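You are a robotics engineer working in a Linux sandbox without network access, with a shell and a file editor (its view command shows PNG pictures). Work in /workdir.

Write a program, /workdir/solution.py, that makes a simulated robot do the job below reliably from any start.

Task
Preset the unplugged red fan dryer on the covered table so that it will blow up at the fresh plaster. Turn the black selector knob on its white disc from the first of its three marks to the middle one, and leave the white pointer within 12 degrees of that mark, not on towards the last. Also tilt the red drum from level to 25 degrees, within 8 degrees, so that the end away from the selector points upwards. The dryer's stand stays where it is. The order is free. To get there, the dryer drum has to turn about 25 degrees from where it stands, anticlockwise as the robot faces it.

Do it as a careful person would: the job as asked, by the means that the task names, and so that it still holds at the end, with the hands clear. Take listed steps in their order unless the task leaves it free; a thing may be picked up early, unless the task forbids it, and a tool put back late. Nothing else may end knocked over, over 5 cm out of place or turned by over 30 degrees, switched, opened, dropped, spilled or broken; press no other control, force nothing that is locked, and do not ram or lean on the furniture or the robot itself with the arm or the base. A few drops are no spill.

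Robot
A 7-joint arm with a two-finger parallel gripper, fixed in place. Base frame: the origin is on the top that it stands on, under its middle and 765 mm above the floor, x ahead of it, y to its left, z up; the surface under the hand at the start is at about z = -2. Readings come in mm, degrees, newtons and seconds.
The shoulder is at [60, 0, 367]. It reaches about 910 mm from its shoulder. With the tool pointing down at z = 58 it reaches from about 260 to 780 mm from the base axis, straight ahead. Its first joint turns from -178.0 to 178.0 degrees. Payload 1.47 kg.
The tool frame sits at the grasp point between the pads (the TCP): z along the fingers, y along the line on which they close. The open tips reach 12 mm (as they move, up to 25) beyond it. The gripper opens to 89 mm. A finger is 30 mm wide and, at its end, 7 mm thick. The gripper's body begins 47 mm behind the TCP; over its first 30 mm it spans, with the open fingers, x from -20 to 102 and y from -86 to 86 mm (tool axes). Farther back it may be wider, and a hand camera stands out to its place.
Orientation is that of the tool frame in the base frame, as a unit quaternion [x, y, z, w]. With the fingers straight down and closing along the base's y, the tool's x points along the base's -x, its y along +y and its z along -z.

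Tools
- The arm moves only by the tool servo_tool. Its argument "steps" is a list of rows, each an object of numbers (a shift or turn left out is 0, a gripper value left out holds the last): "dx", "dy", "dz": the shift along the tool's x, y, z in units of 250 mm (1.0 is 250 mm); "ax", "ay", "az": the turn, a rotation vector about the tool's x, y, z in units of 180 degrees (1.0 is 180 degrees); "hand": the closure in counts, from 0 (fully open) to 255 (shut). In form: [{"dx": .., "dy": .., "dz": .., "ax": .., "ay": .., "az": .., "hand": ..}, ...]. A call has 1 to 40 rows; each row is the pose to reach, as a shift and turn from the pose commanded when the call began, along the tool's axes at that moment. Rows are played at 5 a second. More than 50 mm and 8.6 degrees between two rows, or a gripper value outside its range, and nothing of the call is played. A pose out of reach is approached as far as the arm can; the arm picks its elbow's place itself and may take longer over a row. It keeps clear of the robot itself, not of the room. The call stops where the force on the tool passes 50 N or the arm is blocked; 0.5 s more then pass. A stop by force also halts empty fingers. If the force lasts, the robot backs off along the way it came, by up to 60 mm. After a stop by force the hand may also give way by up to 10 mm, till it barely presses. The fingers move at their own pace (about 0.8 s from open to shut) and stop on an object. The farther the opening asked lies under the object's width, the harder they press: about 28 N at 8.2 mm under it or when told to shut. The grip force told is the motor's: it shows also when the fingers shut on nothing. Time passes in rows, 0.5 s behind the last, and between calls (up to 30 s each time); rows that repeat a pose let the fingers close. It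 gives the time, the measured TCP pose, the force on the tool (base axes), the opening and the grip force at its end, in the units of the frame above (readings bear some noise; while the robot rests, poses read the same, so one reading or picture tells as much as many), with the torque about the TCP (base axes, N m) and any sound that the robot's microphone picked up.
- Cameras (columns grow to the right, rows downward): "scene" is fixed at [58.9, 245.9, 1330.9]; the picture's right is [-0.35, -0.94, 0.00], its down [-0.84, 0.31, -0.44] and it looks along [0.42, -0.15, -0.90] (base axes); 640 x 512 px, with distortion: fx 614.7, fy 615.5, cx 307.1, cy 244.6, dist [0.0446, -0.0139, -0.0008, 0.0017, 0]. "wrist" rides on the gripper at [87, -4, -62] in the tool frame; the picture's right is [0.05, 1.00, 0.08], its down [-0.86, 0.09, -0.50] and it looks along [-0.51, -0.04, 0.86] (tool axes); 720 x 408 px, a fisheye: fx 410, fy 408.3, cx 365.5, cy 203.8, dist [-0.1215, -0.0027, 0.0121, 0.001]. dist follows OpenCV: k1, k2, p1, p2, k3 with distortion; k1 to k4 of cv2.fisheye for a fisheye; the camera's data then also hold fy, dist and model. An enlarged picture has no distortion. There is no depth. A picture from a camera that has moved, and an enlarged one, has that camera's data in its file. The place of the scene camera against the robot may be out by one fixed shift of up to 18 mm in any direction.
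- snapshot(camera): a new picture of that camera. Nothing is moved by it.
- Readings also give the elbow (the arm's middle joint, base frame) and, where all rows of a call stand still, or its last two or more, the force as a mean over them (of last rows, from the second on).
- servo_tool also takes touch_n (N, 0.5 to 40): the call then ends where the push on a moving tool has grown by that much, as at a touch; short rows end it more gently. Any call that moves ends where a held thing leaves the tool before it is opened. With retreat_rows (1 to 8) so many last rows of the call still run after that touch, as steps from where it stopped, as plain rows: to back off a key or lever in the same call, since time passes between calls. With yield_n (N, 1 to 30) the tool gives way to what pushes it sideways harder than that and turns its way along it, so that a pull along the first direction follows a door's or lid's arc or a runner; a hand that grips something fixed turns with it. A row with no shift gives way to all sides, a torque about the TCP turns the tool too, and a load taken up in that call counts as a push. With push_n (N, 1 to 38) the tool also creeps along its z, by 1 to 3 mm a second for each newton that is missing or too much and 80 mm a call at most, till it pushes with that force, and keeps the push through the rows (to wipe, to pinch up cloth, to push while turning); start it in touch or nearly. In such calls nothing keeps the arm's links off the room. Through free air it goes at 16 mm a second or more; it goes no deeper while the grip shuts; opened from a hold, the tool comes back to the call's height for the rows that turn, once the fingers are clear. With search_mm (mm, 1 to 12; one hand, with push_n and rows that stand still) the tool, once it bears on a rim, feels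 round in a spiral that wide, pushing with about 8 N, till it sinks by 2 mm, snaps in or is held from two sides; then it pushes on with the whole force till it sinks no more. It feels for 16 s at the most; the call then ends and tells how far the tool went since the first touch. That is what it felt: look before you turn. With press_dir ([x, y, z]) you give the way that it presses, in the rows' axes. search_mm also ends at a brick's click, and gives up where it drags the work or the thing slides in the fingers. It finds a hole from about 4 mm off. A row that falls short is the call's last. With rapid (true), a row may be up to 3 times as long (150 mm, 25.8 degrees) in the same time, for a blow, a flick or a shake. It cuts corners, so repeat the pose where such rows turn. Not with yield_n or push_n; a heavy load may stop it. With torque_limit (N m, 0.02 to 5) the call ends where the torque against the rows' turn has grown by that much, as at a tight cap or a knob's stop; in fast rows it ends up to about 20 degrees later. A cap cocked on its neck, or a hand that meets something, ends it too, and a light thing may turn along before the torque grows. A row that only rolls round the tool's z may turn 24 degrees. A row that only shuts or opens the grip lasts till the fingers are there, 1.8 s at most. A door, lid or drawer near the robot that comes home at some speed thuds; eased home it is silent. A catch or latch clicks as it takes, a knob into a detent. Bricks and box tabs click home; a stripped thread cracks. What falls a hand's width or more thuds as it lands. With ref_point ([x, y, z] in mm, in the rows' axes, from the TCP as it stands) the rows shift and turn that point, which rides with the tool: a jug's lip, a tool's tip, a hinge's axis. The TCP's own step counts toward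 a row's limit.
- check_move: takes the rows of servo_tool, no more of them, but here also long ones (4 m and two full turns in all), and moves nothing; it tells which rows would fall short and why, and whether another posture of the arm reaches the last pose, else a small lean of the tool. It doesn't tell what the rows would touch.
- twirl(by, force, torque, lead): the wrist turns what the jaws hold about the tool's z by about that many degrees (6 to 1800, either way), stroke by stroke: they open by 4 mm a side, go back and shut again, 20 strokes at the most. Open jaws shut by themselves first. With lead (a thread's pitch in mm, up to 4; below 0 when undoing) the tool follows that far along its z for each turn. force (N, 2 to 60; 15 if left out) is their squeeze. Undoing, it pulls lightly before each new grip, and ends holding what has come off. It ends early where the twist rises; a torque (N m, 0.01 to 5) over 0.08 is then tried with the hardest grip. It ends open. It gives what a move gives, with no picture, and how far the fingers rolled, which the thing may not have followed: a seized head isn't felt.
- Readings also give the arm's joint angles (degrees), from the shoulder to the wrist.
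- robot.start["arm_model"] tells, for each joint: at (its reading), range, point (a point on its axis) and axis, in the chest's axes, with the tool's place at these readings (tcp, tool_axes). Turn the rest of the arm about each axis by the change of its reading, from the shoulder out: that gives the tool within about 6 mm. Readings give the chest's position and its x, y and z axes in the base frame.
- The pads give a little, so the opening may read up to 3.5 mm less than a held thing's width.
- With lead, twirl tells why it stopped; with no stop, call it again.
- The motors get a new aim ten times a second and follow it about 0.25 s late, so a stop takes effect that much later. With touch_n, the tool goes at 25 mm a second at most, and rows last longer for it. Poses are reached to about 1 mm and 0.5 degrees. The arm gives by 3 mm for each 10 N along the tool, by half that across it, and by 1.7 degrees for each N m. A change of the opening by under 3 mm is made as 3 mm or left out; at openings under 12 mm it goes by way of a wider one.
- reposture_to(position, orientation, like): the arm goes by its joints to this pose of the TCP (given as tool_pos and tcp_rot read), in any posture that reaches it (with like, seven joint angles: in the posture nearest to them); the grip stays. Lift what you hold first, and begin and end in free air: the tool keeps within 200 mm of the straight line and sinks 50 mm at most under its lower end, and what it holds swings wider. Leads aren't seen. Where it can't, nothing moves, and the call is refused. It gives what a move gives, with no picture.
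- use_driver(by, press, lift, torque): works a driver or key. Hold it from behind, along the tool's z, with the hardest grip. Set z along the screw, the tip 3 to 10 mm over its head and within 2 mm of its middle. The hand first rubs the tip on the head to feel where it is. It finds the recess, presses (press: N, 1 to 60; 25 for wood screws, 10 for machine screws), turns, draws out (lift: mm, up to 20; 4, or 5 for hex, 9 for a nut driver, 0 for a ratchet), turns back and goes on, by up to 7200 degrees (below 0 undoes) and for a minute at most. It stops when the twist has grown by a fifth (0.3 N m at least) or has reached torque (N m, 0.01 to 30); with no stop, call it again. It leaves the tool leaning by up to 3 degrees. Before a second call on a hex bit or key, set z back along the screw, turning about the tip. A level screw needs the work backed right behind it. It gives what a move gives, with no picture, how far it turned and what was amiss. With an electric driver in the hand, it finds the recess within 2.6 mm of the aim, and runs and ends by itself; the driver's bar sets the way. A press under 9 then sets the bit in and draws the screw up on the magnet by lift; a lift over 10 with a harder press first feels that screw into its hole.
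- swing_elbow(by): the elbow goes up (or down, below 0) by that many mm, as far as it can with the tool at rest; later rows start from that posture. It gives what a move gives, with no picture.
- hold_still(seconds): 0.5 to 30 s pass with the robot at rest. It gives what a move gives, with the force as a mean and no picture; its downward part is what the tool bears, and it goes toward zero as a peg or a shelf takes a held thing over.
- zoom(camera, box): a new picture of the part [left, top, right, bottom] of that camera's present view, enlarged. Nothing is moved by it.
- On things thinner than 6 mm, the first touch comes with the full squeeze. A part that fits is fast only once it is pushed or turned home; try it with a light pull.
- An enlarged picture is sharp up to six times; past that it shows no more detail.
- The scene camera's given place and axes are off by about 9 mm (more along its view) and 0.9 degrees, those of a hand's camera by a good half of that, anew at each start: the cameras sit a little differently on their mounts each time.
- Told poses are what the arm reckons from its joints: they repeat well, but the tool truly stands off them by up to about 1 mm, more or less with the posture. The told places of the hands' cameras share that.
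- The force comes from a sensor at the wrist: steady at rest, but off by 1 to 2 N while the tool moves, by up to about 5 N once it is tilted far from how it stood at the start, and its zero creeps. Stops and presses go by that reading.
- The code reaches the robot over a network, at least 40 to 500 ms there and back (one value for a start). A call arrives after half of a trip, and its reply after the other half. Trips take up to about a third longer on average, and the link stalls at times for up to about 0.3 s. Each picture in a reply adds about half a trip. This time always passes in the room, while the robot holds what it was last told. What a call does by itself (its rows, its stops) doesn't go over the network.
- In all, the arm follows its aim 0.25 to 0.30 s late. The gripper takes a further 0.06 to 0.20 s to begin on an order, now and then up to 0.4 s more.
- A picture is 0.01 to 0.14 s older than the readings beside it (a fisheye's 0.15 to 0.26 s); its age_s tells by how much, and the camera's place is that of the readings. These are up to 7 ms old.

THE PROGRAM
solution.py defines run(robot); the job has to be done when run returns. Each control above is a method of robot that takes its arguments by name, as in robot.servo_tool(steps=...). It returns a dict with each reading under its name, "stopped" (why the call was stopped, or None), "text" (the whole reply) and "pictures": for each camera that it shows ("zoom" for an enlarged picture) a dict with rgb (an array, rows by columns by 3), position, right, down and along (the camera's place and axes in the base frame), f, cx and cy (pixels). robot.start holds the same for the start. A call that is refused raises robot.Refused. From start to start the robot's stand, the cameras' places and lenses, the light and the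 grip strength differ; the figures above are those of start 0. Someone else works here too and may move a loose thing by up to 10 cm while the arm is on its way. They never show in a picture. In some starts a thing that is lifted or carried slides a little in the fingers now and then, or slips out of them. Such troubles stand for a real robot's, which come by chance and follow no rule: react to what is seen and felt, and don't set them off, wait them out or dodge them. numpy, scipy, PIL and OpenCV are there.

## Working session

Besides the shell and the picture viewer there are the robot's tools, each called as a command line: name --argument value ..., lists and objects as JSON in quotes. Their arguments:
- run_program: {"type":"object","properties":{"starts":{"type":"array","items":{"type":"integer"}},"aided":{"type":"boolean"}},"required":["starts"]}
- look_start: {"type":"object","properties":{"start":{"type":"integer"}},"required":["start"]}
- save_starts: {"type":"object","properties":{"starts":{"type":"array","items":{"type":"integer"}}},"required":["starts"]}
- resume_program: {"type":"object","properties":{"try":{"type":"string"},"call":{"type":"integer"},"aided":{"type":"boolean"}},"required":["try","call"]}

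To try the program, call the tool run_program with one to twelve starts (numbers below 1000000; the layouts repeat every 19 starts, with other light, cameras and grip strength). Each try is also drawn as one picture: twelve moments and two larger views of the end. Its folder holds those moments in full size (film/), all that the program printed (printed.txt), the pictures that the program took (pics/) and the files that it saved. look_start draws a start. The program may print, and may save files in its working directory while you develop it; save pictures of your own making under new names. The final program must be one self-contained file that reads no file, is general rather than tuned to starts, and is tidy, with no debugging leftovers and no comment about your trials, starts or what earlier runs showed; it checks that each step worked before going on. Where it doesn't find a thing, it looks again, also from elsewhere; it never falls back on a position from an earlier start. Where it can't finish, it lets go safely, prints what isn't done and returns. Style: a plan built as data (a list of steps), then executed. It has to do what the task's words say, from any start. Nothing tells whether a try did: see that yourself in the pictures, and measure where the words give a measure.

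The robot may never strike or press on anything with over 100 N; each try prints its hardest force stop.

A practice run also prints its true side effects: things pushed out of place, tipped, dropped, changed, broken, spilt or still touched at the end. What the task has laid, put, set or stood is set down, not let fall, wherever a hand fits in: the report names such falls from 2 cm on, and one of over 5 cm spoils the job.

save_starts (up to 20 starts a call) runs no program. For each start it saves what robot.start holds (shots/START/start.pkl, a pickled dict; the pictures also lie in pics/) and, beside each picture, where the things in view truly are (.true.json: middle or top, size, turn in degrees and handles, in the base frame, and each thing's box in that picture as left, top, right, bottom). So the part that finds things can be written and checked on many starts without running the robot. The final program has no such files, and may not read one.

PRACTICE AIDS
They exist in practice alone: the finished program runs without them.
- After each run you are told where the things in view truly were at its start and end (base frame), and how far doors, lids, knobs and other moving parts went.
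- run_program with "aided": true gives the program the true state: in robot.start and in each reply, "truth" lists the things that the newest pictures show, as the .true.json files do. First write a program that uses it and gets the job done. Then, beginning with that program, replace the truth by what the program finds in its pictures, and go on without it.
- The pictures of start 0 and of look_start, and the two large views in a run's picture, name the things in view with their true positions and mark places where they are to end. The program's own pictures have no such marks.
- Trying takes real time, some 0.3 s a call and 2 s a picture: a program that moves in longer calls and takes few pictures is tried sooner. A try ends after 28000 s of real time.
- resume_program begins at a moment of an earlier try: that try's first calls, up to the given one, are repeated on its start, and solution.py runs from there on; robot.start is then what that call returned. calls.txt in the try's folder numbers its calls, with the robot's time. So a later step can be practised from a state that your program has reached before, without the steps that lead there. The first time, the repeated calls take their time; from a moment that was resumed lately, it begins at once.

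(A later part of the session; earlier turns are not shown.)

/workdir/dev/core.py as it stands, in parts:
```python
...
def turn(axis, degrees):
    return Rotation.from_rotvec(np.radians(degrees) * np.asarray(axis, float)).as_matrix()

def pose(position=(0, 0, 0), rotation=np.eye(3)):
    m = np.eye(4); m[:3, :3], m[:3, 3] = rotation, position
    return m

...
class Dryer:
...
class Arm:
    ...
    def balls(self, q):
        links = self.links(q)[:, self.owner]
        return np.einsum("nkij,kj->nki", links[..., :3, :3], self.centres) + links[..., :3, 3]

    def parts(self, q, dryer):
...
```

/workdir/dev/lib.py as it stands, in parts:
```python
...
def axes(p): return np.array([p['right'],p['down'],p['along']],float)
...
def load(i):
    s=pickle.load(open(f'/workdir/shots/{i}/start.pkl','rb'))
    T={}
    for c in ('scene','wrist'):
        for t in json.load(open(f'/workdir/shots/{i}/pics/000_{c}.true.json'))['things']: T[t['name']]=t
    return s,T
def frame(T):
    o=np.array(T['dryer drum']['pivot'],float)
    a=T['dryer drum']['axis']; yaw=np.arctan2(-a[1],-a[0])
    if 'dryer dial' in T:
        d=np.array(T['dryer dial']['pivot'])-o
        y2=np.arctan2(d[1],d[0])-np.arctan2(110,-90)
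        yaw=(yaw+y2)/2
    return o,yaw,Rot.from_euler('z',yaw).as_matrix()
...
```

View /workdir/dev/a.png

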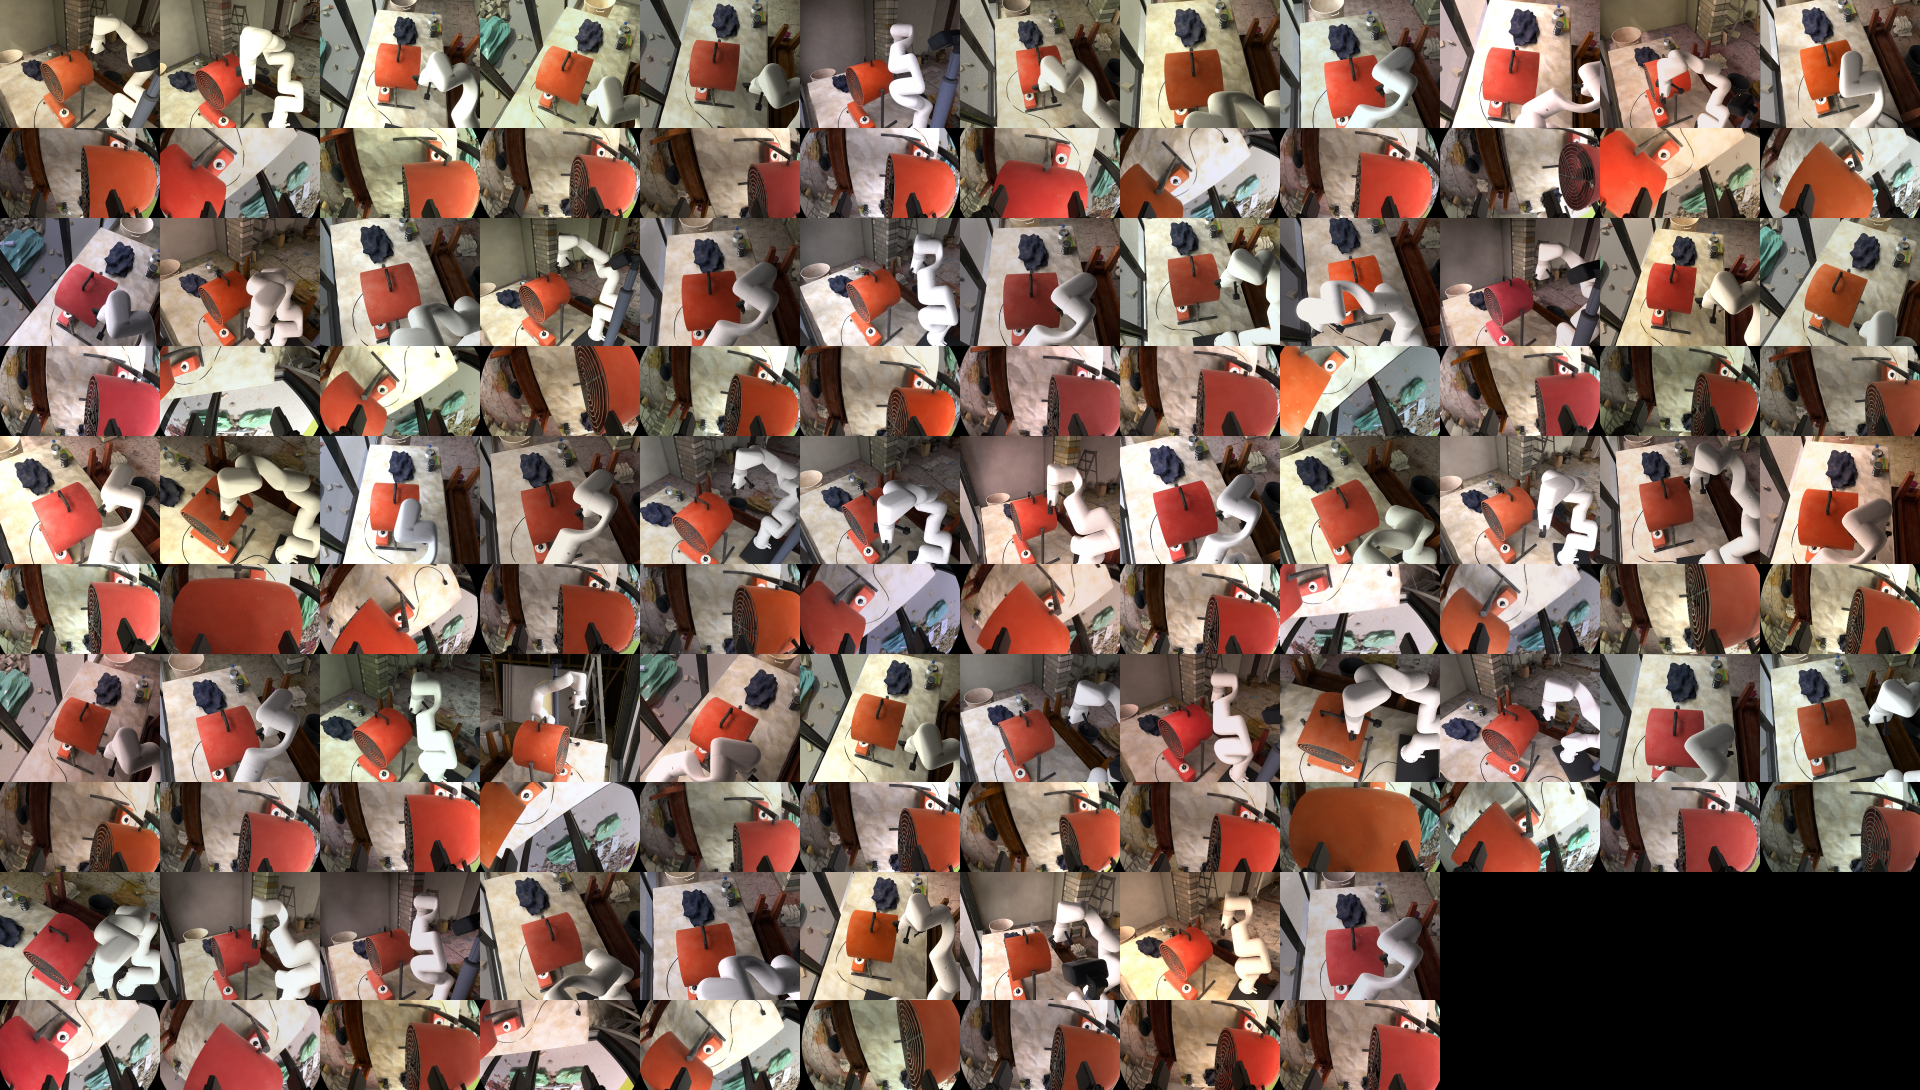

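```bash
cd /workdir/dev && cat > vis.py <<'E'
from core import *
from scipy import ndimage
DRUM_RADIUS, DRUM_HALF_LENGTH = 158.0, 140.0
PIVOT_HEIGHT = 420.0
BOX_MIDDLE, BOX_HALF = np.array([0.0, 110.0, -348.0]), np.array([180.0, 50.0, 50.0])
CAMERA_DOUBT = {"scene": (9, 9, 13, 0.6, 0.6, 0.6), "wrist": (3, 3, 4, 0.35, 0.35, 0.35)}

class Picture:
    def __init__(self, data, camera):
        self.camera = camera
        self.rgb = data["rgb"].astype(np.float32)
        self.position = np.array(data["position"], float)
        self.axes = np.array([data["right"], data["down"], data["along"]], float)
        self.focal = np.array([data["f"], data.get("fy", data["f"])], float)
        self.centre = np.array([data["cx"], data["cy"]], float)
        self.fisheye = data.get("model") == "fisheye"
        self.dist = np.array(data.get("dist", np.zeros(5)), float)
        self.size = np.array(self.rgb.shape[1::-1])
        red, green, blue = cv2.split(cv2.GaussianBlur(self.rgb, (0, 0), 0.8))
        self.chroma = red - np.maximum(green, blue)
        self.redness = self.chroma / (red + 30)
        self.bright = np.maximum(red, np.maximum(green, blue))

    def project(self, points, error=np.zeros(6)):
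        x, y, z = np.moveaxis((points - self.position) @ self.axes.T @ turn(error[3:], 1) - error[:3], -1, 0)
        k = self.dist
        if self.fisheye:
            off = np.hypot(x, y) + 1e-9
            angle = np.arctan2(off, z)
            scale = angle * np.polyval([*k[::-1], 1], angle**2) / off
            u, v = x * scale, y * scale
        else:
            x, y = x / z, y / z
            r2 = x * x + y * y
            scale = np.polyval([k[4], k[1], k[0], 1], r2)
            u = x * scale + 2 * k[2] * x * y + k[3] * (r2 + 2 * x * x)
            v = y * scale + 2 * k[3] * x * y + k[2] * (r2 + 2 * y * y)
        return np.stack([u, v], -1) * self.focal + self.centre

    def rays(self, pixels):
        lens = cv2.fisheye if self.fisheye else cv2
        flat = lens.undistortPoints(((pixels - self.centre) / self.focal)[:, None], np.eye(3), self.dist)[:, 0]
        rays = np.c_[flat, np.ones(len(flat))] @ self.axes
        return rays / np.linalg.norm(rays, axis=1, keepdims=True)

    def shows(self, pixels):
        return ((pixels >= 0) & (pixels <= self.size - 1)).all(-1)

def sample(image, pixels):
    return cv2.remap(image, pixels.astype(np.float32), None, cv2.INTER_LINEAR)

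def red_hits(eye, rays):
    """Which rays first meet the drum's red mantle or the red box; both given in the stand's frame."""
    a = rays[:, 0] ** 2 + rays[:, 2] ** 2
    b = rays[:, 0] * eye[0] + rays[:, 2] * eye[2]
    square = b * b - a * (eye[0] ** 2 + eye[2] ** 2 - DRUM_RADIUS**2)
    root = np.sqrt(np.maximum(square, 0))
    enters, leaves = (eye[1] + rays[:, 1] * (sign * root - b) / a for sign in (-1, 1))
    tube = (square > 0) & (b < 0)
    mantle = tube & (abs(enters) < DRUM_HALF_LENGTH)
    grille = tube & ~mantle & (leaves * np.sign(enters) < DRUM_HALF_LENGTH)
    middle, half = (BOX_MIDDLE - eye) / rays, BOX_HALF / abs(rays)
    box = (middle - half).max(1) < (middle + half).min(1)
    return mantle | (box & ~grille), grille

def search_dryer(pictures, balls, radii, rng):
    votes = []
    for picture in pictures:
        pixels = np.mgrid[5:picture.size[0]:10, 5:picture.size[1]:10].reshape(2, -1).T
        rays = picture.rays(pixels)
        red = picture.redness[pixels[:, 1], pixels[:, 0]] > 0.27
        lit = picture.bright[pixels[:, 1], pixels[:, 0]] > 75
        to_balls = balls - picture.position
        near = np.linalg.norm(to_balls, axis=1) > radii + 30
        hidden = (rays @ to_balls[near].T > np.sqrt((to_balls[near] ** 2).sum(1) - (radii[near] + 15) ** 2)).any(1)
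        weight = np.where(red, 1.0, np.where(hidden, 0.0, -1.0)) * np.where(lit, 1, 0.25)
        votes.append((picture.position, rays, weight))

    def score(x, y, yaw):
        r, total = turn(Z, yaw), 0.0
        for eye, rays, weight in votes:
            red, grille = red_hits((eye - (x, y, PIVOT_HEIGHT)) @ r, rays @ r)
            total += weight @ red + 0.3 * (weight @ grille)
        return total

    guesses = [(x, y, np.degrees(np.arctan2(y, x)) + off) for x in range(-100, 801, 60) for y in range(-780, 781, 60)
               if 300 < np.hypot(x, y) < 800 for off in (-60, -30, 0, 30, 60)]
    guesses = np.array(guesses)
    for spread in (1, 0.6, 0.35, 0.2, 0.1, 0):
        best = guesses[np.argsort([-score(*g) for g in guesses])[:8]]
        guesses = np.vstack([best, np.repeat(best, 20, 0) + rng.normal(0, spread, (160, 3)) * (35, 35, 15)])
    return Dryer((*best[0, :2], PIVOT_HEIGHT), best[0, 2])
E
cat > v1.py <<'E'
from vis import *
from lib import load,frame
import time,pickle
np.set_printoptions(suppress=True,precision=1,linewidth=200)
out={};E=[]
for k in range(76):
    s,T=load(k); o,yaw,_=frame(T); arm=Arm(s); t=time.time()
    P=[Picture(s['pictures'][c],c) for c in ('scene','wrist')]
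    q=np.radians([s['joint angles']])
    d=search_dryer(P,arm.balls(q)[0],arm.radii,np.random.default_rng(0)); out[k]=(d.origin,d.yaw)
    e=np.r_[d.origin-o,d.yaw-np.degrees(yaw)]; E.append(e)
    r=arm.parts(q,Dryer(o,np.degrees(yaw)))[0]
    if abs(e[:2]).max()>15 or abs(e[3])>3 or r.min()<15: print(k,e,round(time.time()-t,1),r,s['tool_pos'])
print(np.std(E,0),np.mean(E,0),np.abs(E).max(0)); pickle.dump(out,open('coarse.pkl','wb'))
E
time python3 v1.py
```

```text
5 [-19.5  -0.6   9.    1.1] 1.4 [110.1  53.4  61.4  51.8] [326.5, -17.8, 589.3]
9 [-24.1  20.    9.   -0.7] 1.3 [103.   67.9  62.8 193.4] [320.9, -56.3, 589.6]
13 [17.  -7.3 10.   2.3] 1.4 [110.4  77.6  47.4 268.5] [326.7, 17.5, 589.4]
19 [ 3.  -3.6  2.  -3.2] 1.3 [154.9 111.8  55.2  39.8] [326.8, -13.2, 589.4]
22 [ -7.3 -27.7   8.   -1.4] 1.3 [190.   89.4  64.4  88.7] [326.1, 20.9, 589.1]
23 [ 9.5 10.4  3.   3.4] 1.3 [199.8  84.   63.  105.2] [323.3, 48.1, 589.4]
28 [19.8 -7.7  9.  -0.6] 1.4 [103.2  68.   63.  193.6] [321.1, -56.4, 590.0]
32 [ -4.3 -16.   10.   -0.8] 1.3 [110.5  77.7  47.6 269.1] [326.6, 17.4, 589.5]
34 [21.3 -6.6  7.  -5. ] 1.3 [136.6 132.2  69.   10.9] [430.7, 47.6, 589.2]
36 [-10.7 -16.5   8.    0.4] 1.3 [179.6  49.1  59.2 103. ] [327.1, -0.2, 589.3]
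42 [-38.  -16.    3.    2.6] 1.3 [200.7  76.8  51.6 105.9] [322.6, 48.0, 588.9]
43 [-17.8   3.    9.    1.8] 1.3 [110.1  53.2  61.4  51.8] [326.7, -17.7, 589.6]
47 [-5.2  5.1  9.   5.7] 1.3 [175.4  90.5  75.2  74.6] [316.6, 75.8, 589.0]
53 [ 6.3 25.8  7.  10.5] 1.3 [136.7 132.2  69.   11.6] [431.0, 47.4, 589.3]
54 [12.6 26.1  7.   8.5] 1.3 [127.2  54.1  61.8  59.2] [325.8, -22.3, 589.6]
56 [10.6  6.6  6.   3.2] 1.3 [114.1  50.5  59.8  48.8] [327.0, -5.1, 589.6]
58 [  7.6 -19.2   3.   -0.4] 1.3 [ 56.6 132.2  69.   88.7] [431.0, 48.5, 589.6]
59 [-20.8   6.2   7.    1.3] 1.3 [125.5  64.1  55.   78.2] [326.8, -1.0, 589.8]
67 [-0.5 -9.1  3.  -6.1] 1.3 [127.6  90.5  67.4 134.7] [325.7, 31.3, 589.8]
69 [ -4.6 -16.3   5.   -2. ] 1.2 [120.   50.   59.6  49.4] [327.5, -3.8, 589.3]
70 [-16.   20.9  10.    1.7] 1.3 [110.2  77.8  47.2 269.4] [326.9, 18.1, 589.4]
72 [16.5  2.   7.  -0.9] 1.3 [137.  132.   69.   12.6] [430.9, 47.1, 589.2]
[9.7 9.2 2.5 2.3] [-1.8 -0.7  5.9  0.5] [38.  27.7 10.  10.5]
real	1m41.286s
user	1m49.081s
sys	0m0.128s
```

```bash
cd /workdir; ls; ls dev; cat dev/core.py
```

```text
dev
pics
runs
shots
solution.py
start0
a.png
arm0.py
arm1.py
coarse.pkl
core.py
k2.py
k3.py
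k4.py
k5.py
kin.py
lib.py
m1.py
m2.py
m3.py
m4.py
m5.py
mont.py
scenes0.png
scenes1.png
t1.py
v1.py
vis.py
wrists.png
import numpy as np
import cv2
from scipy.optimize import least_squares
from scipy.spatial.transform import Rotation

X, Y, Z = np.eye(3)
DRUM_RADIUS, DRUM_HALF_LENGTH = 158.0, 142.0
DISC = np.array([-90.0, 110.0, -297.0])

LINKS = [
    (1, (0, 0, 0), (0, 90, 0), 48),
    (2, (0, 95, 0), (0, 85, 115), 42), (2, (0, 85, 115), (0, 0, 115), 46), (2, (0, 0, 115), (0, 0, 220), 48),
    (3, (0, 0, 220), (52, 0, 293), 46), (3, (52, 0, 293), (52, -80, 293), 45),
    (4, (52, -82, 293), (-25, -75, 370), 40), (4, (-25, -75, 370), (-25, 0, 370), 44),
    (4, (-25, 0, 370), (-25, 0, 500), 45),
    (5, (-25, -10, 495), (-25, -66, 570), 30), (5, (-25, -66, 570), (-25, -62, 635), 30),
    (6, (-25, -55, 635), (-25, 0, 635), 42), (6, (-25, 0, 635), (-101, 0, 630), 42),
    (6, (-101, 0, 630), (-101, 0, 730), 42),
]
HAND = [
    ((0, 0, -150), (0, 0, -120), 38), ((0, -30, -110), (0, 30, -110), 28), ((0, -35, -68), (0, 35, -68), 22),
    ((35, 0, -125), (90, 0, -70), 8), ((90, 0, -61), (93, 0, -68), 15), ((-45, -15, -115), (-45, 15, -115), 20),
    ((0, -25, -5), (0, -50, -55), 17), ((0, 25, -5), (0, 50, -55), 17), ((0, -22, 10), (0, 22, 10), 17),
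]

class Unfinished(Exception):
    pass

def turn(axis, degrees):
    return Rotation.from_rotvec(np.radians(degrees) * np.asarray(axis, float)).as_matrix()

def pose(position=(0, 0, 0), rotation=np.eye(3)):
    m = np.eye(4); m[:3, :3], m[:3, 3] = rotation, position
    return m

def swing(point, axis, degrees):
    r = turn(axis, degrees)
    return pose(point - r @ point, r)

def carry(frame, points):
    return np.asarray(points, float) @ frame[:3, :3].T + frame[:3, 3]

def gap(a, b):
    d = np.linalg.inv(a) @ b
    return d[:3, 3], Rotation.from_matrix(d[:3, :3]).as_rotvec(degrees=True)

def line(a, b, mm=25.0, degrees=6.0):
    shift, spin = gap(a, b)
    n = int(max(np.linalg.norm(shift) / mm, np.linalg.norm(spin) / degrees)) + 1
    return [a @ pose(shift * k / n, turn(spin, k / n)) for k in range(1, n + 1)]

def outside(*excess):
    e = np.stack(excess, -1)
    return np.linalg.norm(np.maximum(e, 0), axis=-1) + np.minimum(e.max(-1), 0)

class Dryer:
    def __init__(self, origin, yaw, tilt=0.0):
        self.origin, self.yaw, self.tilt = np.array(origin, float), yaw, tilt
    @property
    def stand(self): return pose(self.origin, turn(Z, self.yaw))
    @property
    def drum(self): return self.stand @ pose(rotation=turn(-X, self.tilt))
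    def distance(self, points):
        x, y, z = np.moveaxis(carry(np.linalg.inv(self.stand), points), -1, 0)
        parts = [outside(np.hypot(abs(x) - 186, y) - 12, z - 20), outside(abs(x) - 172, abs(y - 110) - 50, z + 298), z + 395]
        x, y, z = np.moveaxis(carry(np.linalg.inv(self.drum), points), -1, 0)
        parts += [outside(np.hypot(x, z) - DRUM_RADIUS, abs(y) - DRUM_HALF_LENGTH), outside(abs(x) - 65, abs(y) - 9, abs(z - 180) - 30)]
        return np.min(parts, 0)

class Arm:
    def __init__(self, start):
        m = start["arm_model"]
        self.low, self.high = np.radians(m["range"]).T
        self.at = np.radians(m["at"])
        self.points = np.array(m["point"]) + start["chest position"]
        self.axes = np.array(m["axis"]) / np.linalg.norm(m["axis"], axis=1, keepdims=True)
        self.tool = pose(np.add(m["tcp"], start["chest position"]), Rotation.from_matrix(np.transpose(m["tool_axes"])).as_matrix())
        upright = self.links(np.zeros((1, 7)))[0]
        caps = [(k - 1, carry(np.linalg.inv(upright[k - 1]), self.points[0] + [a, b]), r) for k, a, b, r in LINKS]
        caps += [(6, carry(self.tool, [a, b]), r) for a, b, r in HAND]
        balls = [(k, c, r) for k, (a, b), r in caps for c in np.linspace(a, b, int(np.linalg.norm(b - a) / r * 1.2) + 2)]
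        self.owner, self.centres, self.radii = (np.array(c) for c in zip(*balls))

    def links(self, q):
        frame, frames = np.eye(4), []
        for k, (point, axis) in enumerate(zip(self.points, self.axes)):
            step = np.tile(np.eye(4), (len(q), 1, 1))
            step[:, :3, :3] = Rotation.from_rotvec(np.outer(q[:, k] - self.at[k], axis)).as_matrix()
            step[:, :3, 3] = point - step[:, :3, :3] @ point
            frame = frame @ step
            frames.append(frame)
        return np.stack(frames, 1)

    def tool_pose(self, q):
        return self.links(q[None])[0, 6] @ self.tool

    def solve(self, target, q, rounds):
        for _ in range(rounds):
            links = self.links(q)
            tool = links[:, 6] @ self.tool
            axes = np.einsum("nkij,kj->nki", links[..., :3, :3], self.axes)
            points = np.einsum("nkij,kj->nki", links[..., :3, :3], self.points) + links[..., :3, 3]
            jt = np.concatenate([np.cross(axes, tool[:, None, :3, 3] - points) / 300, axes], -1)
            miss = np.c_[(target[:3, 3] - tool[:, :3, 3]) / 300, Rotation.from_matrix(target[:3, :3] @ tool[:, :3, :3].swapaxes(1, 2)).as_rotvec()]
            step = (jt @ np.linalg.solve(jt.swapaxes(1, 2) @ jt + 1e-3 * np.eye(6), miss[..., None]))[..., 0]
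            q = np.clip(q + step / np.maximum(1, abs(step).max(1, keepdims=True) / 0.4), self.low, self.high)
        return q, np.linalg.norm(miss, axis=1) < 2e-3

    def balls(self, q):
        links = self.links(q)[:, self.owner]
        return np.einsum("nkij,kj->nki", links[..., :3, :3], self.centres) + links[..., :3, 3]

    def parts(self, q, dryer):
        c = self.balls(q)
        x, y, z = np.moveaxis(c, -1, 0)
        mast = np.minimum(outside(np.hypot(x + 105, y - 170) - 25, z - 880), np.linalg.norm(c - (-65, 170, 836), axis=-1) - 80)
        column = np.where(self.owner >= 4, outside(np.hypot(x - 60, y) - 70, z - 420), 1e3)
        d = dryer.distance(c) - self.radii
        hand = self.owner == 6
        limit = 2 * np.degrees(np.minimum(q - self.low, np.minimum(self.high, np.radians([180, 180, 180, 172, 180, 155, 180])) - q)).min(1)
        return np.stack([d[:, ~hand].min(1), (np.minimum(mast, column) - self.radii).min(1), limit, d[:, hand].min(1)], 1)

    def room(self, q, dryer, hand=True):
        return self.parts(q, dryer)[:, :4 if hand else 3].min(1)

    def posture_for(self, path, dryer, now, rng, enough=60):
        q = np.vstack([now, rng.uniform(self.low, self.high, (300, 7))])
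        first, ok = self.solve(path[0], q, 50)
        first = q = first[ok]
        room = np.full(len(q), float(enough))
        for target in path:
            q, ok = self.solve(target, q, 6)
            room = np.where(ok, np.minimum(room, self.room(q, dryer, hand=False)), -1e3)
        best = np.argmax(room - 2 * np.linalg.norm(first - now, axis=1))
        return first[best], room[best]

    def route(self, a, b, dryer, rng):
        ends = self.room(np.array([a, b]), dryer)
        def free(p, q):
            s = np.linspace(p, q, int(abs(q - p).max() / 0.04) + 2)
            need = np.minimum(45, np.minimum(ends[0] - 3 + 40 * np.linalg.norm(s - a, axis=1), ends[1] - 3 + 40 * np.linalg.norm(s - b, axis=1)))
            return (self.room(s, dryer) >= need).all()
        if free(a, b):
            return [a, b]
        for spread in (0.2, 0.4, 0.7, 1.0):
            vias = a + rng.uniform(0, 1, (300, 1)) * (b - a) + rng.normal(0, spread, (300, 7))
            vias = vias[self.room(vias, dryer) > 55]
            for via in sorted(vias, key=lambda v: np.linalg.norm(v - a) + np.linalg.norm(v - b)):
                if free(a, via) and free(via, b):
                    return [a, via, b]
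        raise Unfinished("no route")

def leaning(azimuth, lean):
    return turn(Z, azimuth) @ turn(Y, lean) @ turn(X, 180)

def knob_pose(dryer, az, lean=48, height=10, back=0):
    r = leaning(az, lean)
    return dryer.stand @ pose(DISC + height * Z - r @ (15, 0, 25) + turn(Z, az) @ (back * .85, 0, back * .52), r)

def view_pose(frame, point, az, elevation, distance, off=28):
    r = leaning(az, 90 - elevation - off)
    cam = point + turn(Z, az) @ turn(Y, -elevation) @ X * distance
    return frame @ pose(cam - r @ (90, 0, -62), r)

def project(p, P):
    c = (np.asarray(P, float) - p['position']) @ np.array([p['right'], p['down'], p['along']]).T
    x, y = c[..., 0] / c[..., 2], c[..., 1] / c[..., 2]
    d = p.get('dist'); m = p.get('model')
    if m == 'fisheye':
        r = np.hypot(c[..., 0], c[..., 1]) + 1e-9; t = np.arctan2(r, c[..., 2])
        td = t * (1 + d[0] * t**2 + d[1] * t**4 + d[2] * t**6 + d[3] * t**8)
        x, y = td * c[..., 0] / r, td * c[..., 1] / r
    return np.stack([p['f'] * x + p['cx'], p.get('fy', p['f']) * y + p['cy']], -1)

class Bot:
    def __init__(self, robot):
        self.robot, self.now, self.arm, self.rng = robot, robot.start, Arm(robot.start), np.random.default_rng(0)
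        T = {t['name']: t for t in robot.start['truth']}
        a = T['dryer drum']['axis']; d = np.subtract(T['dryer dial']['pivot'], T['dryer drum']['pivot'])
        yaw = np.degrees(np.arctan2(-a[1], -a[0]) + np.arctan2(d[1], d[0]) - np.arctan2(110, -90)) / 2
        self.dryer = Dryer(np.array(T['dryer dial']['pivot']) - turn(Z, yaw) @ (-90, 110, -295), yaw)
    @property
    def tool(self): return pose(self.now['tool_pos'], Rotation.from_quat(self.now['tcp_rot']).as_matrix())
    @property
    def q(self): return np.radians(self.now['joint angles'])
    def log(self, tag):
        r = self.now
        print(tag, r['time'], r['stopped'], 'q', np.round(r['joint angles']).astype(int), 'room', self.arm.parts(self.q[None], self.dryer)[0].round(), 'F', (self.dryer.stand[:3,:3].T@r['ft_force']).round(1), 'T', r['wrist_torque'], 'w', r['gripper_width'], r['grasp_force'], [t['now'] for t in r.get('truth', []) if t['name'] in ('dryer dial','dryer drum')], {k:v for k,v in r.items() if 'sound' in k or 'hear' in k} or '')
    def play(self, poses, hand=None, base=None, **kw):
        base = self.tool if base is None else base
        rows = []
        for p in poses:
            s, t = gap(base, p)
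            rows.append(dict(zip(('dx', 'dy', 'dz', 'ax', 'ay', 'az'), np.r_[s / 250, t / 180].tolist())))
            if hand is not None: rows[-1]['hand'] = hand
        self.now = self.robot.servo_tool(steps=rows, **kw)
    def travel(self, path):
        q, room = self.arm.posture_for(path, self.dryer, self.q, self.rng)
        way = self.arm.route(self.q, q, self.dryer, self.rng)
        print('posture', np.degrees(q).round(), room, len(way))
        for a, b in zip(way, way[1:]):
            for s in np.linspace(a, b, int(abs(b - a).max() / 0.6) + 2)[1:]:
                t = self.arm.tool_pose(s)
                self.now = self.robot.reposture_to(position=t[:3, 3].tolist(), orientation=Rotation.from_matrix(t[:3, :3]).as_quat().tolist(), like=np.degrees(s).tolist())
                print('  hop', self.now['time'], self.now['stopped'], np.degrees(abs(self.q - s).max()).round(1), self.arm.parts(self.q[None], self.dryer)[0].round())
    def zoom(self, cam, point, radius):
        p = self.robot.snapshot(camera=cam)['pictures'][cam] if cam == 'wrist' else self.robot.start['pictures'][cam]
        u, v = project(p, point); r = p['f'] * radius / np.linalg.norm(point - p['position']); h, w = p['rgb'].shape[:2]
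        return self.robot.zoom(camera=cam, box=[int(max(0, u - r)), int(max(0, v - r)), int(min(w, u + r)), int(min(h, v + r))])['pictures']['zoom']
```

```bash
cd /workdir; cat dev/t1.py; cat dev/vis.py; cat dev/v1.py; cat dev/lib.py; cat dev/mont.py
```

```text
def run(robot):
    b = Bot(robot); d = b.dryer; disc = carry(d.stand, DISC)
    b.play(line(b.tool, pose((-20, 0, 50)) @ b.tool), hand=175); b.log('up')
    b.travel([view_pose(d.stand, DISC, 140, 45, 380)]); b.zoom('wrist', disc, 60)
    path = [knob_pose(d, 160, back=80), knob_pose(d, 160, back=40)] + [knob_pose(d, a) for a in range(160, 89, -10)]
    b.travel(path); b.zoom('wrist', disc, 50)
    q = b.q[None]
    for t in path:
        q, _ = b.arm.solve(t, q, 6); print('pred', np.degrees(q[0]).round())
    b.play(line(b.tool, knob_pose(d, 160, height=30), 10), touch_n=6); b.log('over'); b.zoom('wrist', disc + 15 * Z, 45)
    b.play(line(b.tool, knob_pose(d, 160, height=0), 1.5), touch_n=4); b.log('down'); print(gap(knob_pose(d, 160, height=0), b.tool), b.tool[2,3]-knob_pose(d, 160, height=0)[2,3])
    b.zoom('wrist', disc + 15 * Z, 45); b.zoom('scene', disc, 150)
    b.play([pose(2.5 * Z) @ b.tool] * 2); b.log('lift')
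    b.play([b.tool] * 3, hand=255); b.log('shut')
    for k in range(7):
        b.play([swing(disc, -Z, a) @ b.tool for a in (3.3, 6.6, 10, 10, 10)]); b.log('turn')
    print(b.now['text'])
    b.zoom('scene', disc, 150)
    b.play([b.tool] * 3, hand=175); b.log('open')
    b.play(line(b.tool, knob_pose(d, 90, back=50), 10)); b.log('out'); b.zoom('wrist', disc, 50)
from core import *
from scipy import ndimage
DRUM_RADIUS, DRUM_HALF_LENGTH = 158.0, 140.0
PIVOT_HEIGHT = 420.0
BOX_MIDDLE, BOX_HALF = np.array([0.0, 110.0, -348.0]), np.array([180.0, 50.0, 50.0])
CAMERA_DOUBT = {"scene": (9, 9, 13, 0.6, 0.6, 0.6), "wrist": (3, 3, 4, 0.35, 0.35, 0.35)}

class Picture:
    def __init__(self, data, camera):
        self.camera = camera
        self.rgb = data["rgb"].astype(np.float32)
        self.position = np.array(data["position"], float)
        self.axes = np.array([data["right"], data["down"], data["along"]], float)
        self.focal = np.array([data["f"], data.get("fy", data["f"])], float)
        self.centre = np.array([data["cx"], data["cy"]], float)
        self.fisheye = data.get("model") == "fisheye"
        self.dist = np.array(data.get("dist", np.zeros(5)), float)
        self.size = np.array(self.rgb.shape[1::-1])
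        red, green, blue = cv2.split(cv2.GaussianBlur(self.rgb, (0, 0), 0.8))
        self.chroma = red - np.maximum(green, blue)
        self.redness = self.chroma / (red + 30)
        self.bright = np.maximum(red, np.maximum(green, blue))

    def project(self, points, error=np.zeros(6)):
        x, y, z = np.moveaxis((points - self.position) @ self.axes.T @ turn(error[3:], 1) - error[:3], -1, 0)
        k = self.dist
        if self.fisheye:
            off = np.hypot(x, y) + 1e-9
            angle = np.arctan2(off, z)
            scale = angle * np.polyval([*k[::-1], 1], angle**2) / off
            u, v = x * scale, y * scale
        else:
            x, y = x / z, y / z
            r2 = x * x + y * y
            scale = np.polyval([k[4], k[1], k[0], 1], r2)
            u = x * scale + 2 * k[2] * x * y + k[3] * (r2 + 2 * x * x)
            v = y * scale + 2 * k[3] * x * y + k[2] * (r2 + 2 * y * y)
        return np.stack([u, v], -1) * self.focal + self.centre

    def rays(self, pixels):
        lens = cv2.fisheye if self.fisheye else cv2
        flat = lens.undistortPoints(((pixels - self.centre) / self.focal)[:, None], np.eye(3), self.dist)[:, 0]
        rays = np.c_[flat, np.ones(len(flat))] @ self.axes
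        return rays / np.linalg.norm(rays, axis=1, keepdims=True)

    def shows(self, pixels):
        return ((pixels >= 0) & (pixels <= self.size - 1)).all(-1)

def sample(image, pixels):
    return cv2.remap(image, pixels.astype(np.float32), None, cv2.INTER_LINEAR)

def red_hits(eye, rays):
    """Which rays first meet the drum's red mantle or the red box; both given in the stand's frame."""
    a = rays[:, 0] ** 2 + rays[:, 2] ** 2
    b = rays[:, 0] * eye[0] + rays[:, 2] * eye[2]
    square = b * b - a * (eye[0] ** 2 + eye[2] ** 2 - DRUM_RADIUS**2)
    root = np.sqrt(np.maximum(square, 0))
    enters, leaves = (eye[1] + rays[:, 1] * (sign * root - b) / a for sign in (-1, 1))
    tube = (square > 0) & (b < 0)
    mantle = tube & (abs(enters) < DRUM_HALF_LENGTH)
    grille = tube & ~mantle & (leaves * np.sign(enters) < DRUM_HALF_LENGTH)
    middle, half = (BOX_MIDDLE - eye) / rays, BOX_HALF / abs(rays)
    box = (middle - half).max(1) < (middle + half).min(1)
    return mantle | (box & ~grille), grille

def search_dryer(pictures, balls, radii, rng):
    votes = []
    for picture in pictures:
        pixels = np.mgrid[5:picture.size[0]:10, 5:picture.size[1]:10].reshape(2, -1).T
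        rays = picture.rays(pixels)
        red = picture.redness[pixels[:, 1], pixels[:, 0]] > 0.27
        lit = picture.bright[pixels[:, 1], pixels[:, 0]] > 75
        to_balls = balls - picture.position
        near = np.linalg.norm(to_balls, axis=1) > radii + 30
        hidden = (rays @ to_balls[near].T > np.sqrt((to_balls[near] ** 2).sum(1) - (radii[near] + 15) ** 2)).any(1)
        weight = np.where(red, 1.0, np.where(hidden, 0.0, -1.0)) * np.where(lit, 1, 0.25)
        votes.append((picture.position, rays, weight))

    def score(x, y, yaw):
        r, total = turn(Z, yaw), 0.0
        for eye, rays, weight in votes:
            red, grille = red_hits((eye - (x, y, PIVOT_HEIGHT)) @ r, rays @ r)
            total += weight @ red + 0.3 * (weight @ grille)
        return total

    guesses = [(x, y, np.degrees(np.arctan2(y, x)) + off) for x in range(-100, 801, 60) for y in range(-780, 781, 60)
               if 300 < np.hypot(x, y) < 800 for off in (-60, -30, 0, 30, 60)]
    guesses = np.array(guesses)
    for spread in (1, 0.6, 0.35, 0.2, 0.1, 0):
        best = guesses[np.argsort([-score(*g) for g in guesses])[:8]]
        guesses = np.vstack([best, np.repeat(best, 20, 0) + rng.normal(0, spread, (160, 3)) * (35, 35, 15)])
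    return Dryer((*best[0, :2], PIVOT_HEIGHT), best[0, 2])
from vis import *
from lib import load,frame
import time,pickle
np.set_printoptions(suppress=True,precision=1,linewidth=200)
out={};E=[]
for k in range(76):
    s,T=load(k); o,yaw,_=frame(T); arm=Arm(s); t=time.time()
    P=[Picture(s['pictures'][c],c) for c in ('scene','wrist')]
    q=np.radians([s['joint angles']])
    d=search_dryer(P,arm.balls(q)[0],arm.radii,np.random.default_rng(0)); out[k]=(d.origin,d.yaw)
    e=np.r_[d.origin-o,d.yaw-np.degrees(yaw)]; E.append(e)
    r=arm.parts(q,Dryer(o,np.degrees(yaw)))[0]
    if abs(e[:2]).max()>15 or abs(e[3])>3 or r.min()<15: print(k,e,round(time.time()-t,1),r,s['tool_pos'])
print(np.std(E,0),np.mean(E,0),np.abs(E).max(0)); pickle.dump(out,open('coarse.pkl','wb'))
import pickle, json, numpy as np, cv2
from scipy.spatial.transform import Rotation as Rot
np.set_printoptions(suppress=True,precision=2,linewidth=200)
def axes(p): return np.array([p['right'],p['down'],p['along']],float)
def project(p,P):
    c=(np.asarray(P,float)-p['position'])@axes(p).T
    x,y=c[...,0]/c[...,2],c[...,1]/c[...,2]
    d=p.get('dist'); m=p.get('model')
    if m=='fisheye':
        r=np.hypot(c[...,0],c[...,1])+1e-9; t=np.arctan2(r,c[...,2])
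        td=t*(1+d[0]*t**2+d[1]*t**4+d[2]*t**6+d[3]*t**8)
        x,y=td*c[...,0]/r,td*c[...,1]/r
    elif d is not None:
        r2=x*x+y*y; k=1+d[0]*r2+d[1]*r2**2+d[4]*r2**3
        x,y=x*k+2*d[2]*x*y+d[3]*(r2+2*x*x), y*k+d[2]*(r2+2*y*y)+2*d[3]*x*y
    return np.stack([p['f']*x+p['cx'],p.get('fy',p['f'])*y+p['cy']],-1)
def load(i):
    s=pickle.load(open(f'/workdir/shots/{i}/start.pkl','rb'))
    T={}
    for c in ('scene','wrist'):
        for t in json.load(open(f'/workdir/shots/{i}/pics/000_{c}.true.json'))['things']: T[t['name']]=t
    return s,T
def frame(T):
    o=np.array(T['dryer drum']['pivot'],float)
    a=T['dryer drum']['axis']; yaw=np.arctan2(-a[1],-a[0])
    if 'dryer dial' in T:
        d=np.array(T['dryer dial']['pivot'])-o
        y2=np.arctan2(d[1],d[0])-np.arctan2(110,-90)
        yaw=(yaw+y2)/2
    return o,yaw,Rot.from_euler('z',yaw).as_matrix()
def loadpic(f):
    p=json.load(open(f[:-4]+'.json')); p={k:(np.array(v,float) if isinstance(v,list) else v) for k,v in p.items()}
    p['rgb']=cv2.imread(f)[...,::-1].copy(); return p
def unproject(p,uv):
    uv=np.asarray(uv,float).reshape(-1,1,2); K=np.array([[p['f'],0,p['cx']],[0,p.get('fy',p['f']),p['cy']],[0,0,1]])
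    if p.get('model')=='fisheye': x=cv2.fisheye.undistortPoints(uv,K,np.array(p['dist']))
    else: x=cv2.undistortPoints(uv,K,p.get('dist'))
    d=np.c_[x.reshape(-1,2),np.ones(len(x))]@axes(p); return d/np.linalg.norm(d,axis=1,keepdims=True)
def tri(obs):
    A=np.zeros((3,3));b=np.zeros(3);L=[]
    for p,uv in obs:
        d=unproject(p,uv)[0]; M=np.eye(3)-np.outer(d,d); A+=M; b+=M@p['position']; L.append((M,p['position']))
    x=np.linalg.solve(A,b); return x,[round(float(np.linalg.norm(M@(x-c))),1) for M,c in L]
import sys,cv2,numpy as np
cols=int(sys.argv[1]); W=int(sys.argv[2]); fs=sys.argv[3:]
ims=[cv2.imread(f) for f in fs]
ims=[cv2.resize(i,(W,round(i.shape[0]*W/i.shape[1])),interpolation=cv2.INTER_AREA) for i in ims]
H=max(i.shape[0] for i in ims)
ims=[np.vstack([i,np.zeros((H-i.shape[0],W,3),np.uint8)]) for i in ims]
for i,f in zip(ims,fs): cv2.putText(i,f.replace('runs/','').replace('pics/','')[-30:-4],(4,14),0,.45,(0,255,255),1)
while len(ims)%cols: ims.append(ims[0]*0)
cv2.imwrite('/workdir/dev/a.png',np.vstack([np.hstack(ims[k:k+cols]) for k in range(0,len(ims),cols)]))
```

```bash
cd /workdir; ls runs; for d in runs/*; do echo $d; ls $d | tr '\n' ' '; ls $d/pics 2>/dev/null | grep zoom.png | tr '\n' ' '; echo; done; nproc
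```

```text
003_start3
004_start4
005_start13
005_start9
006_start13
006_start17
007_start13
007_start17
008_start10
009_start7
runs/003_start3
calls.txt film film.png pics printed.txt solution.py z.pkl 001_zoom.png 002_zoom.png 003_zoom.png 004_zoom.png 005_zoom.png 006_zoom.png 007_zoom.png 
runs/004_start4
calls.txt film film.png pics printed.txt solution.py 
runs/005_start13
calls.txt film film.png pics printed.txt solution.py 
runs/005_start9
calls.txt film film.png pics printed.txt solution.py 
runs/006_start13
calls.txt film film.png pics printed.txt solution.py 
runs/006_start17
calls.txt film film.png pics printed.txt solution.py 
runs/007_start13
calls.txt film film.png pics printed.txt solution.py 
runs/007_start17
calls.txt film film.png pics printed.txt solution.py 
runs/008_start10
calls.txt film film.png pics printed.txt solution.py 007_zoom.png 012_zoom.png 
runs/009_start7
calls.txt film film.png pics printed.txt solution.py 011_zoom.png 018_zoom.png 022_zoom.png 025_zoom.png 027_zoom.png 040_zoom.png 044_zoom.png 
2
```

View /workdir/start0/pics/000_scene.png

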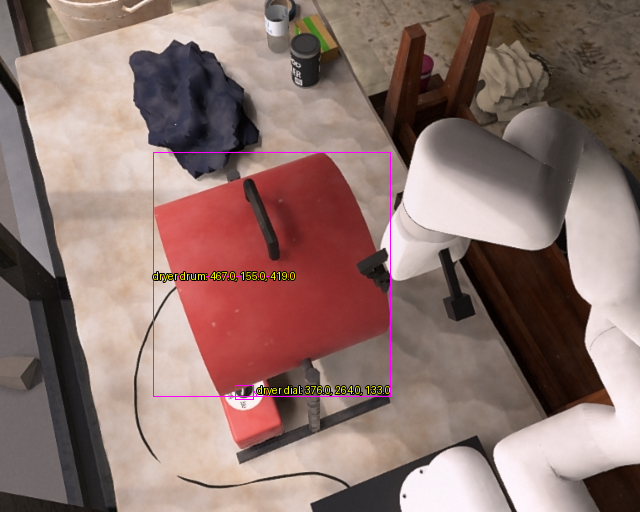

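```bash
cd /workdir; ls runs/009_start7/pics | head -40; python dev/mont.py 3 480 runs/009_start7/pics/010_wrist.png runs/009_start7/pics/011_zoom.png runs/009_start7/pics/018_zoom.png runs/009_start7/pics/025_zoom.png runs/009_start7/pics/027_zoom.png runs/009_start7/pics/044_zoom.png
```

```text
000_scene.json
000_scene.png
000_wrist.json
000_wrist.png
009_wrist.json
009_wrist.png
011_zoom.json
011_zoom.png
017_wrist.json
017_wrist.png
018_zoom.json
018_zoom.png
021_wrist.json
021_wrist.png
022_zoom.json
022_zoom.png
024_wrist.json
024_wrist.png
025_zoom.json
025_zoom.png
027_zoom.json
027_zoom.png
040_zoom.json
040_zoom.png
043_wrist.json
043_wrist.png
044_zoom.json
044_zoom.png[ WARN:0@0.007] global loadsave.cpp:275 findDecoder imread_('runs/009_start7/pics/010_wrist.png'): can't open/read file: check file path/integrity
Traceback (most recent call last):
  File "/workdir/dev/mont.py", line 4, in <module>
    ims=[cv2.resize(i,(W,round(i.shape[0]*W/i.shape[1])),interpolation=cv2.INTER_AREA) for i in ims]
                               ^^^^^^^
AttributeError: 'NoneType' object has no attribute 'shape'
```

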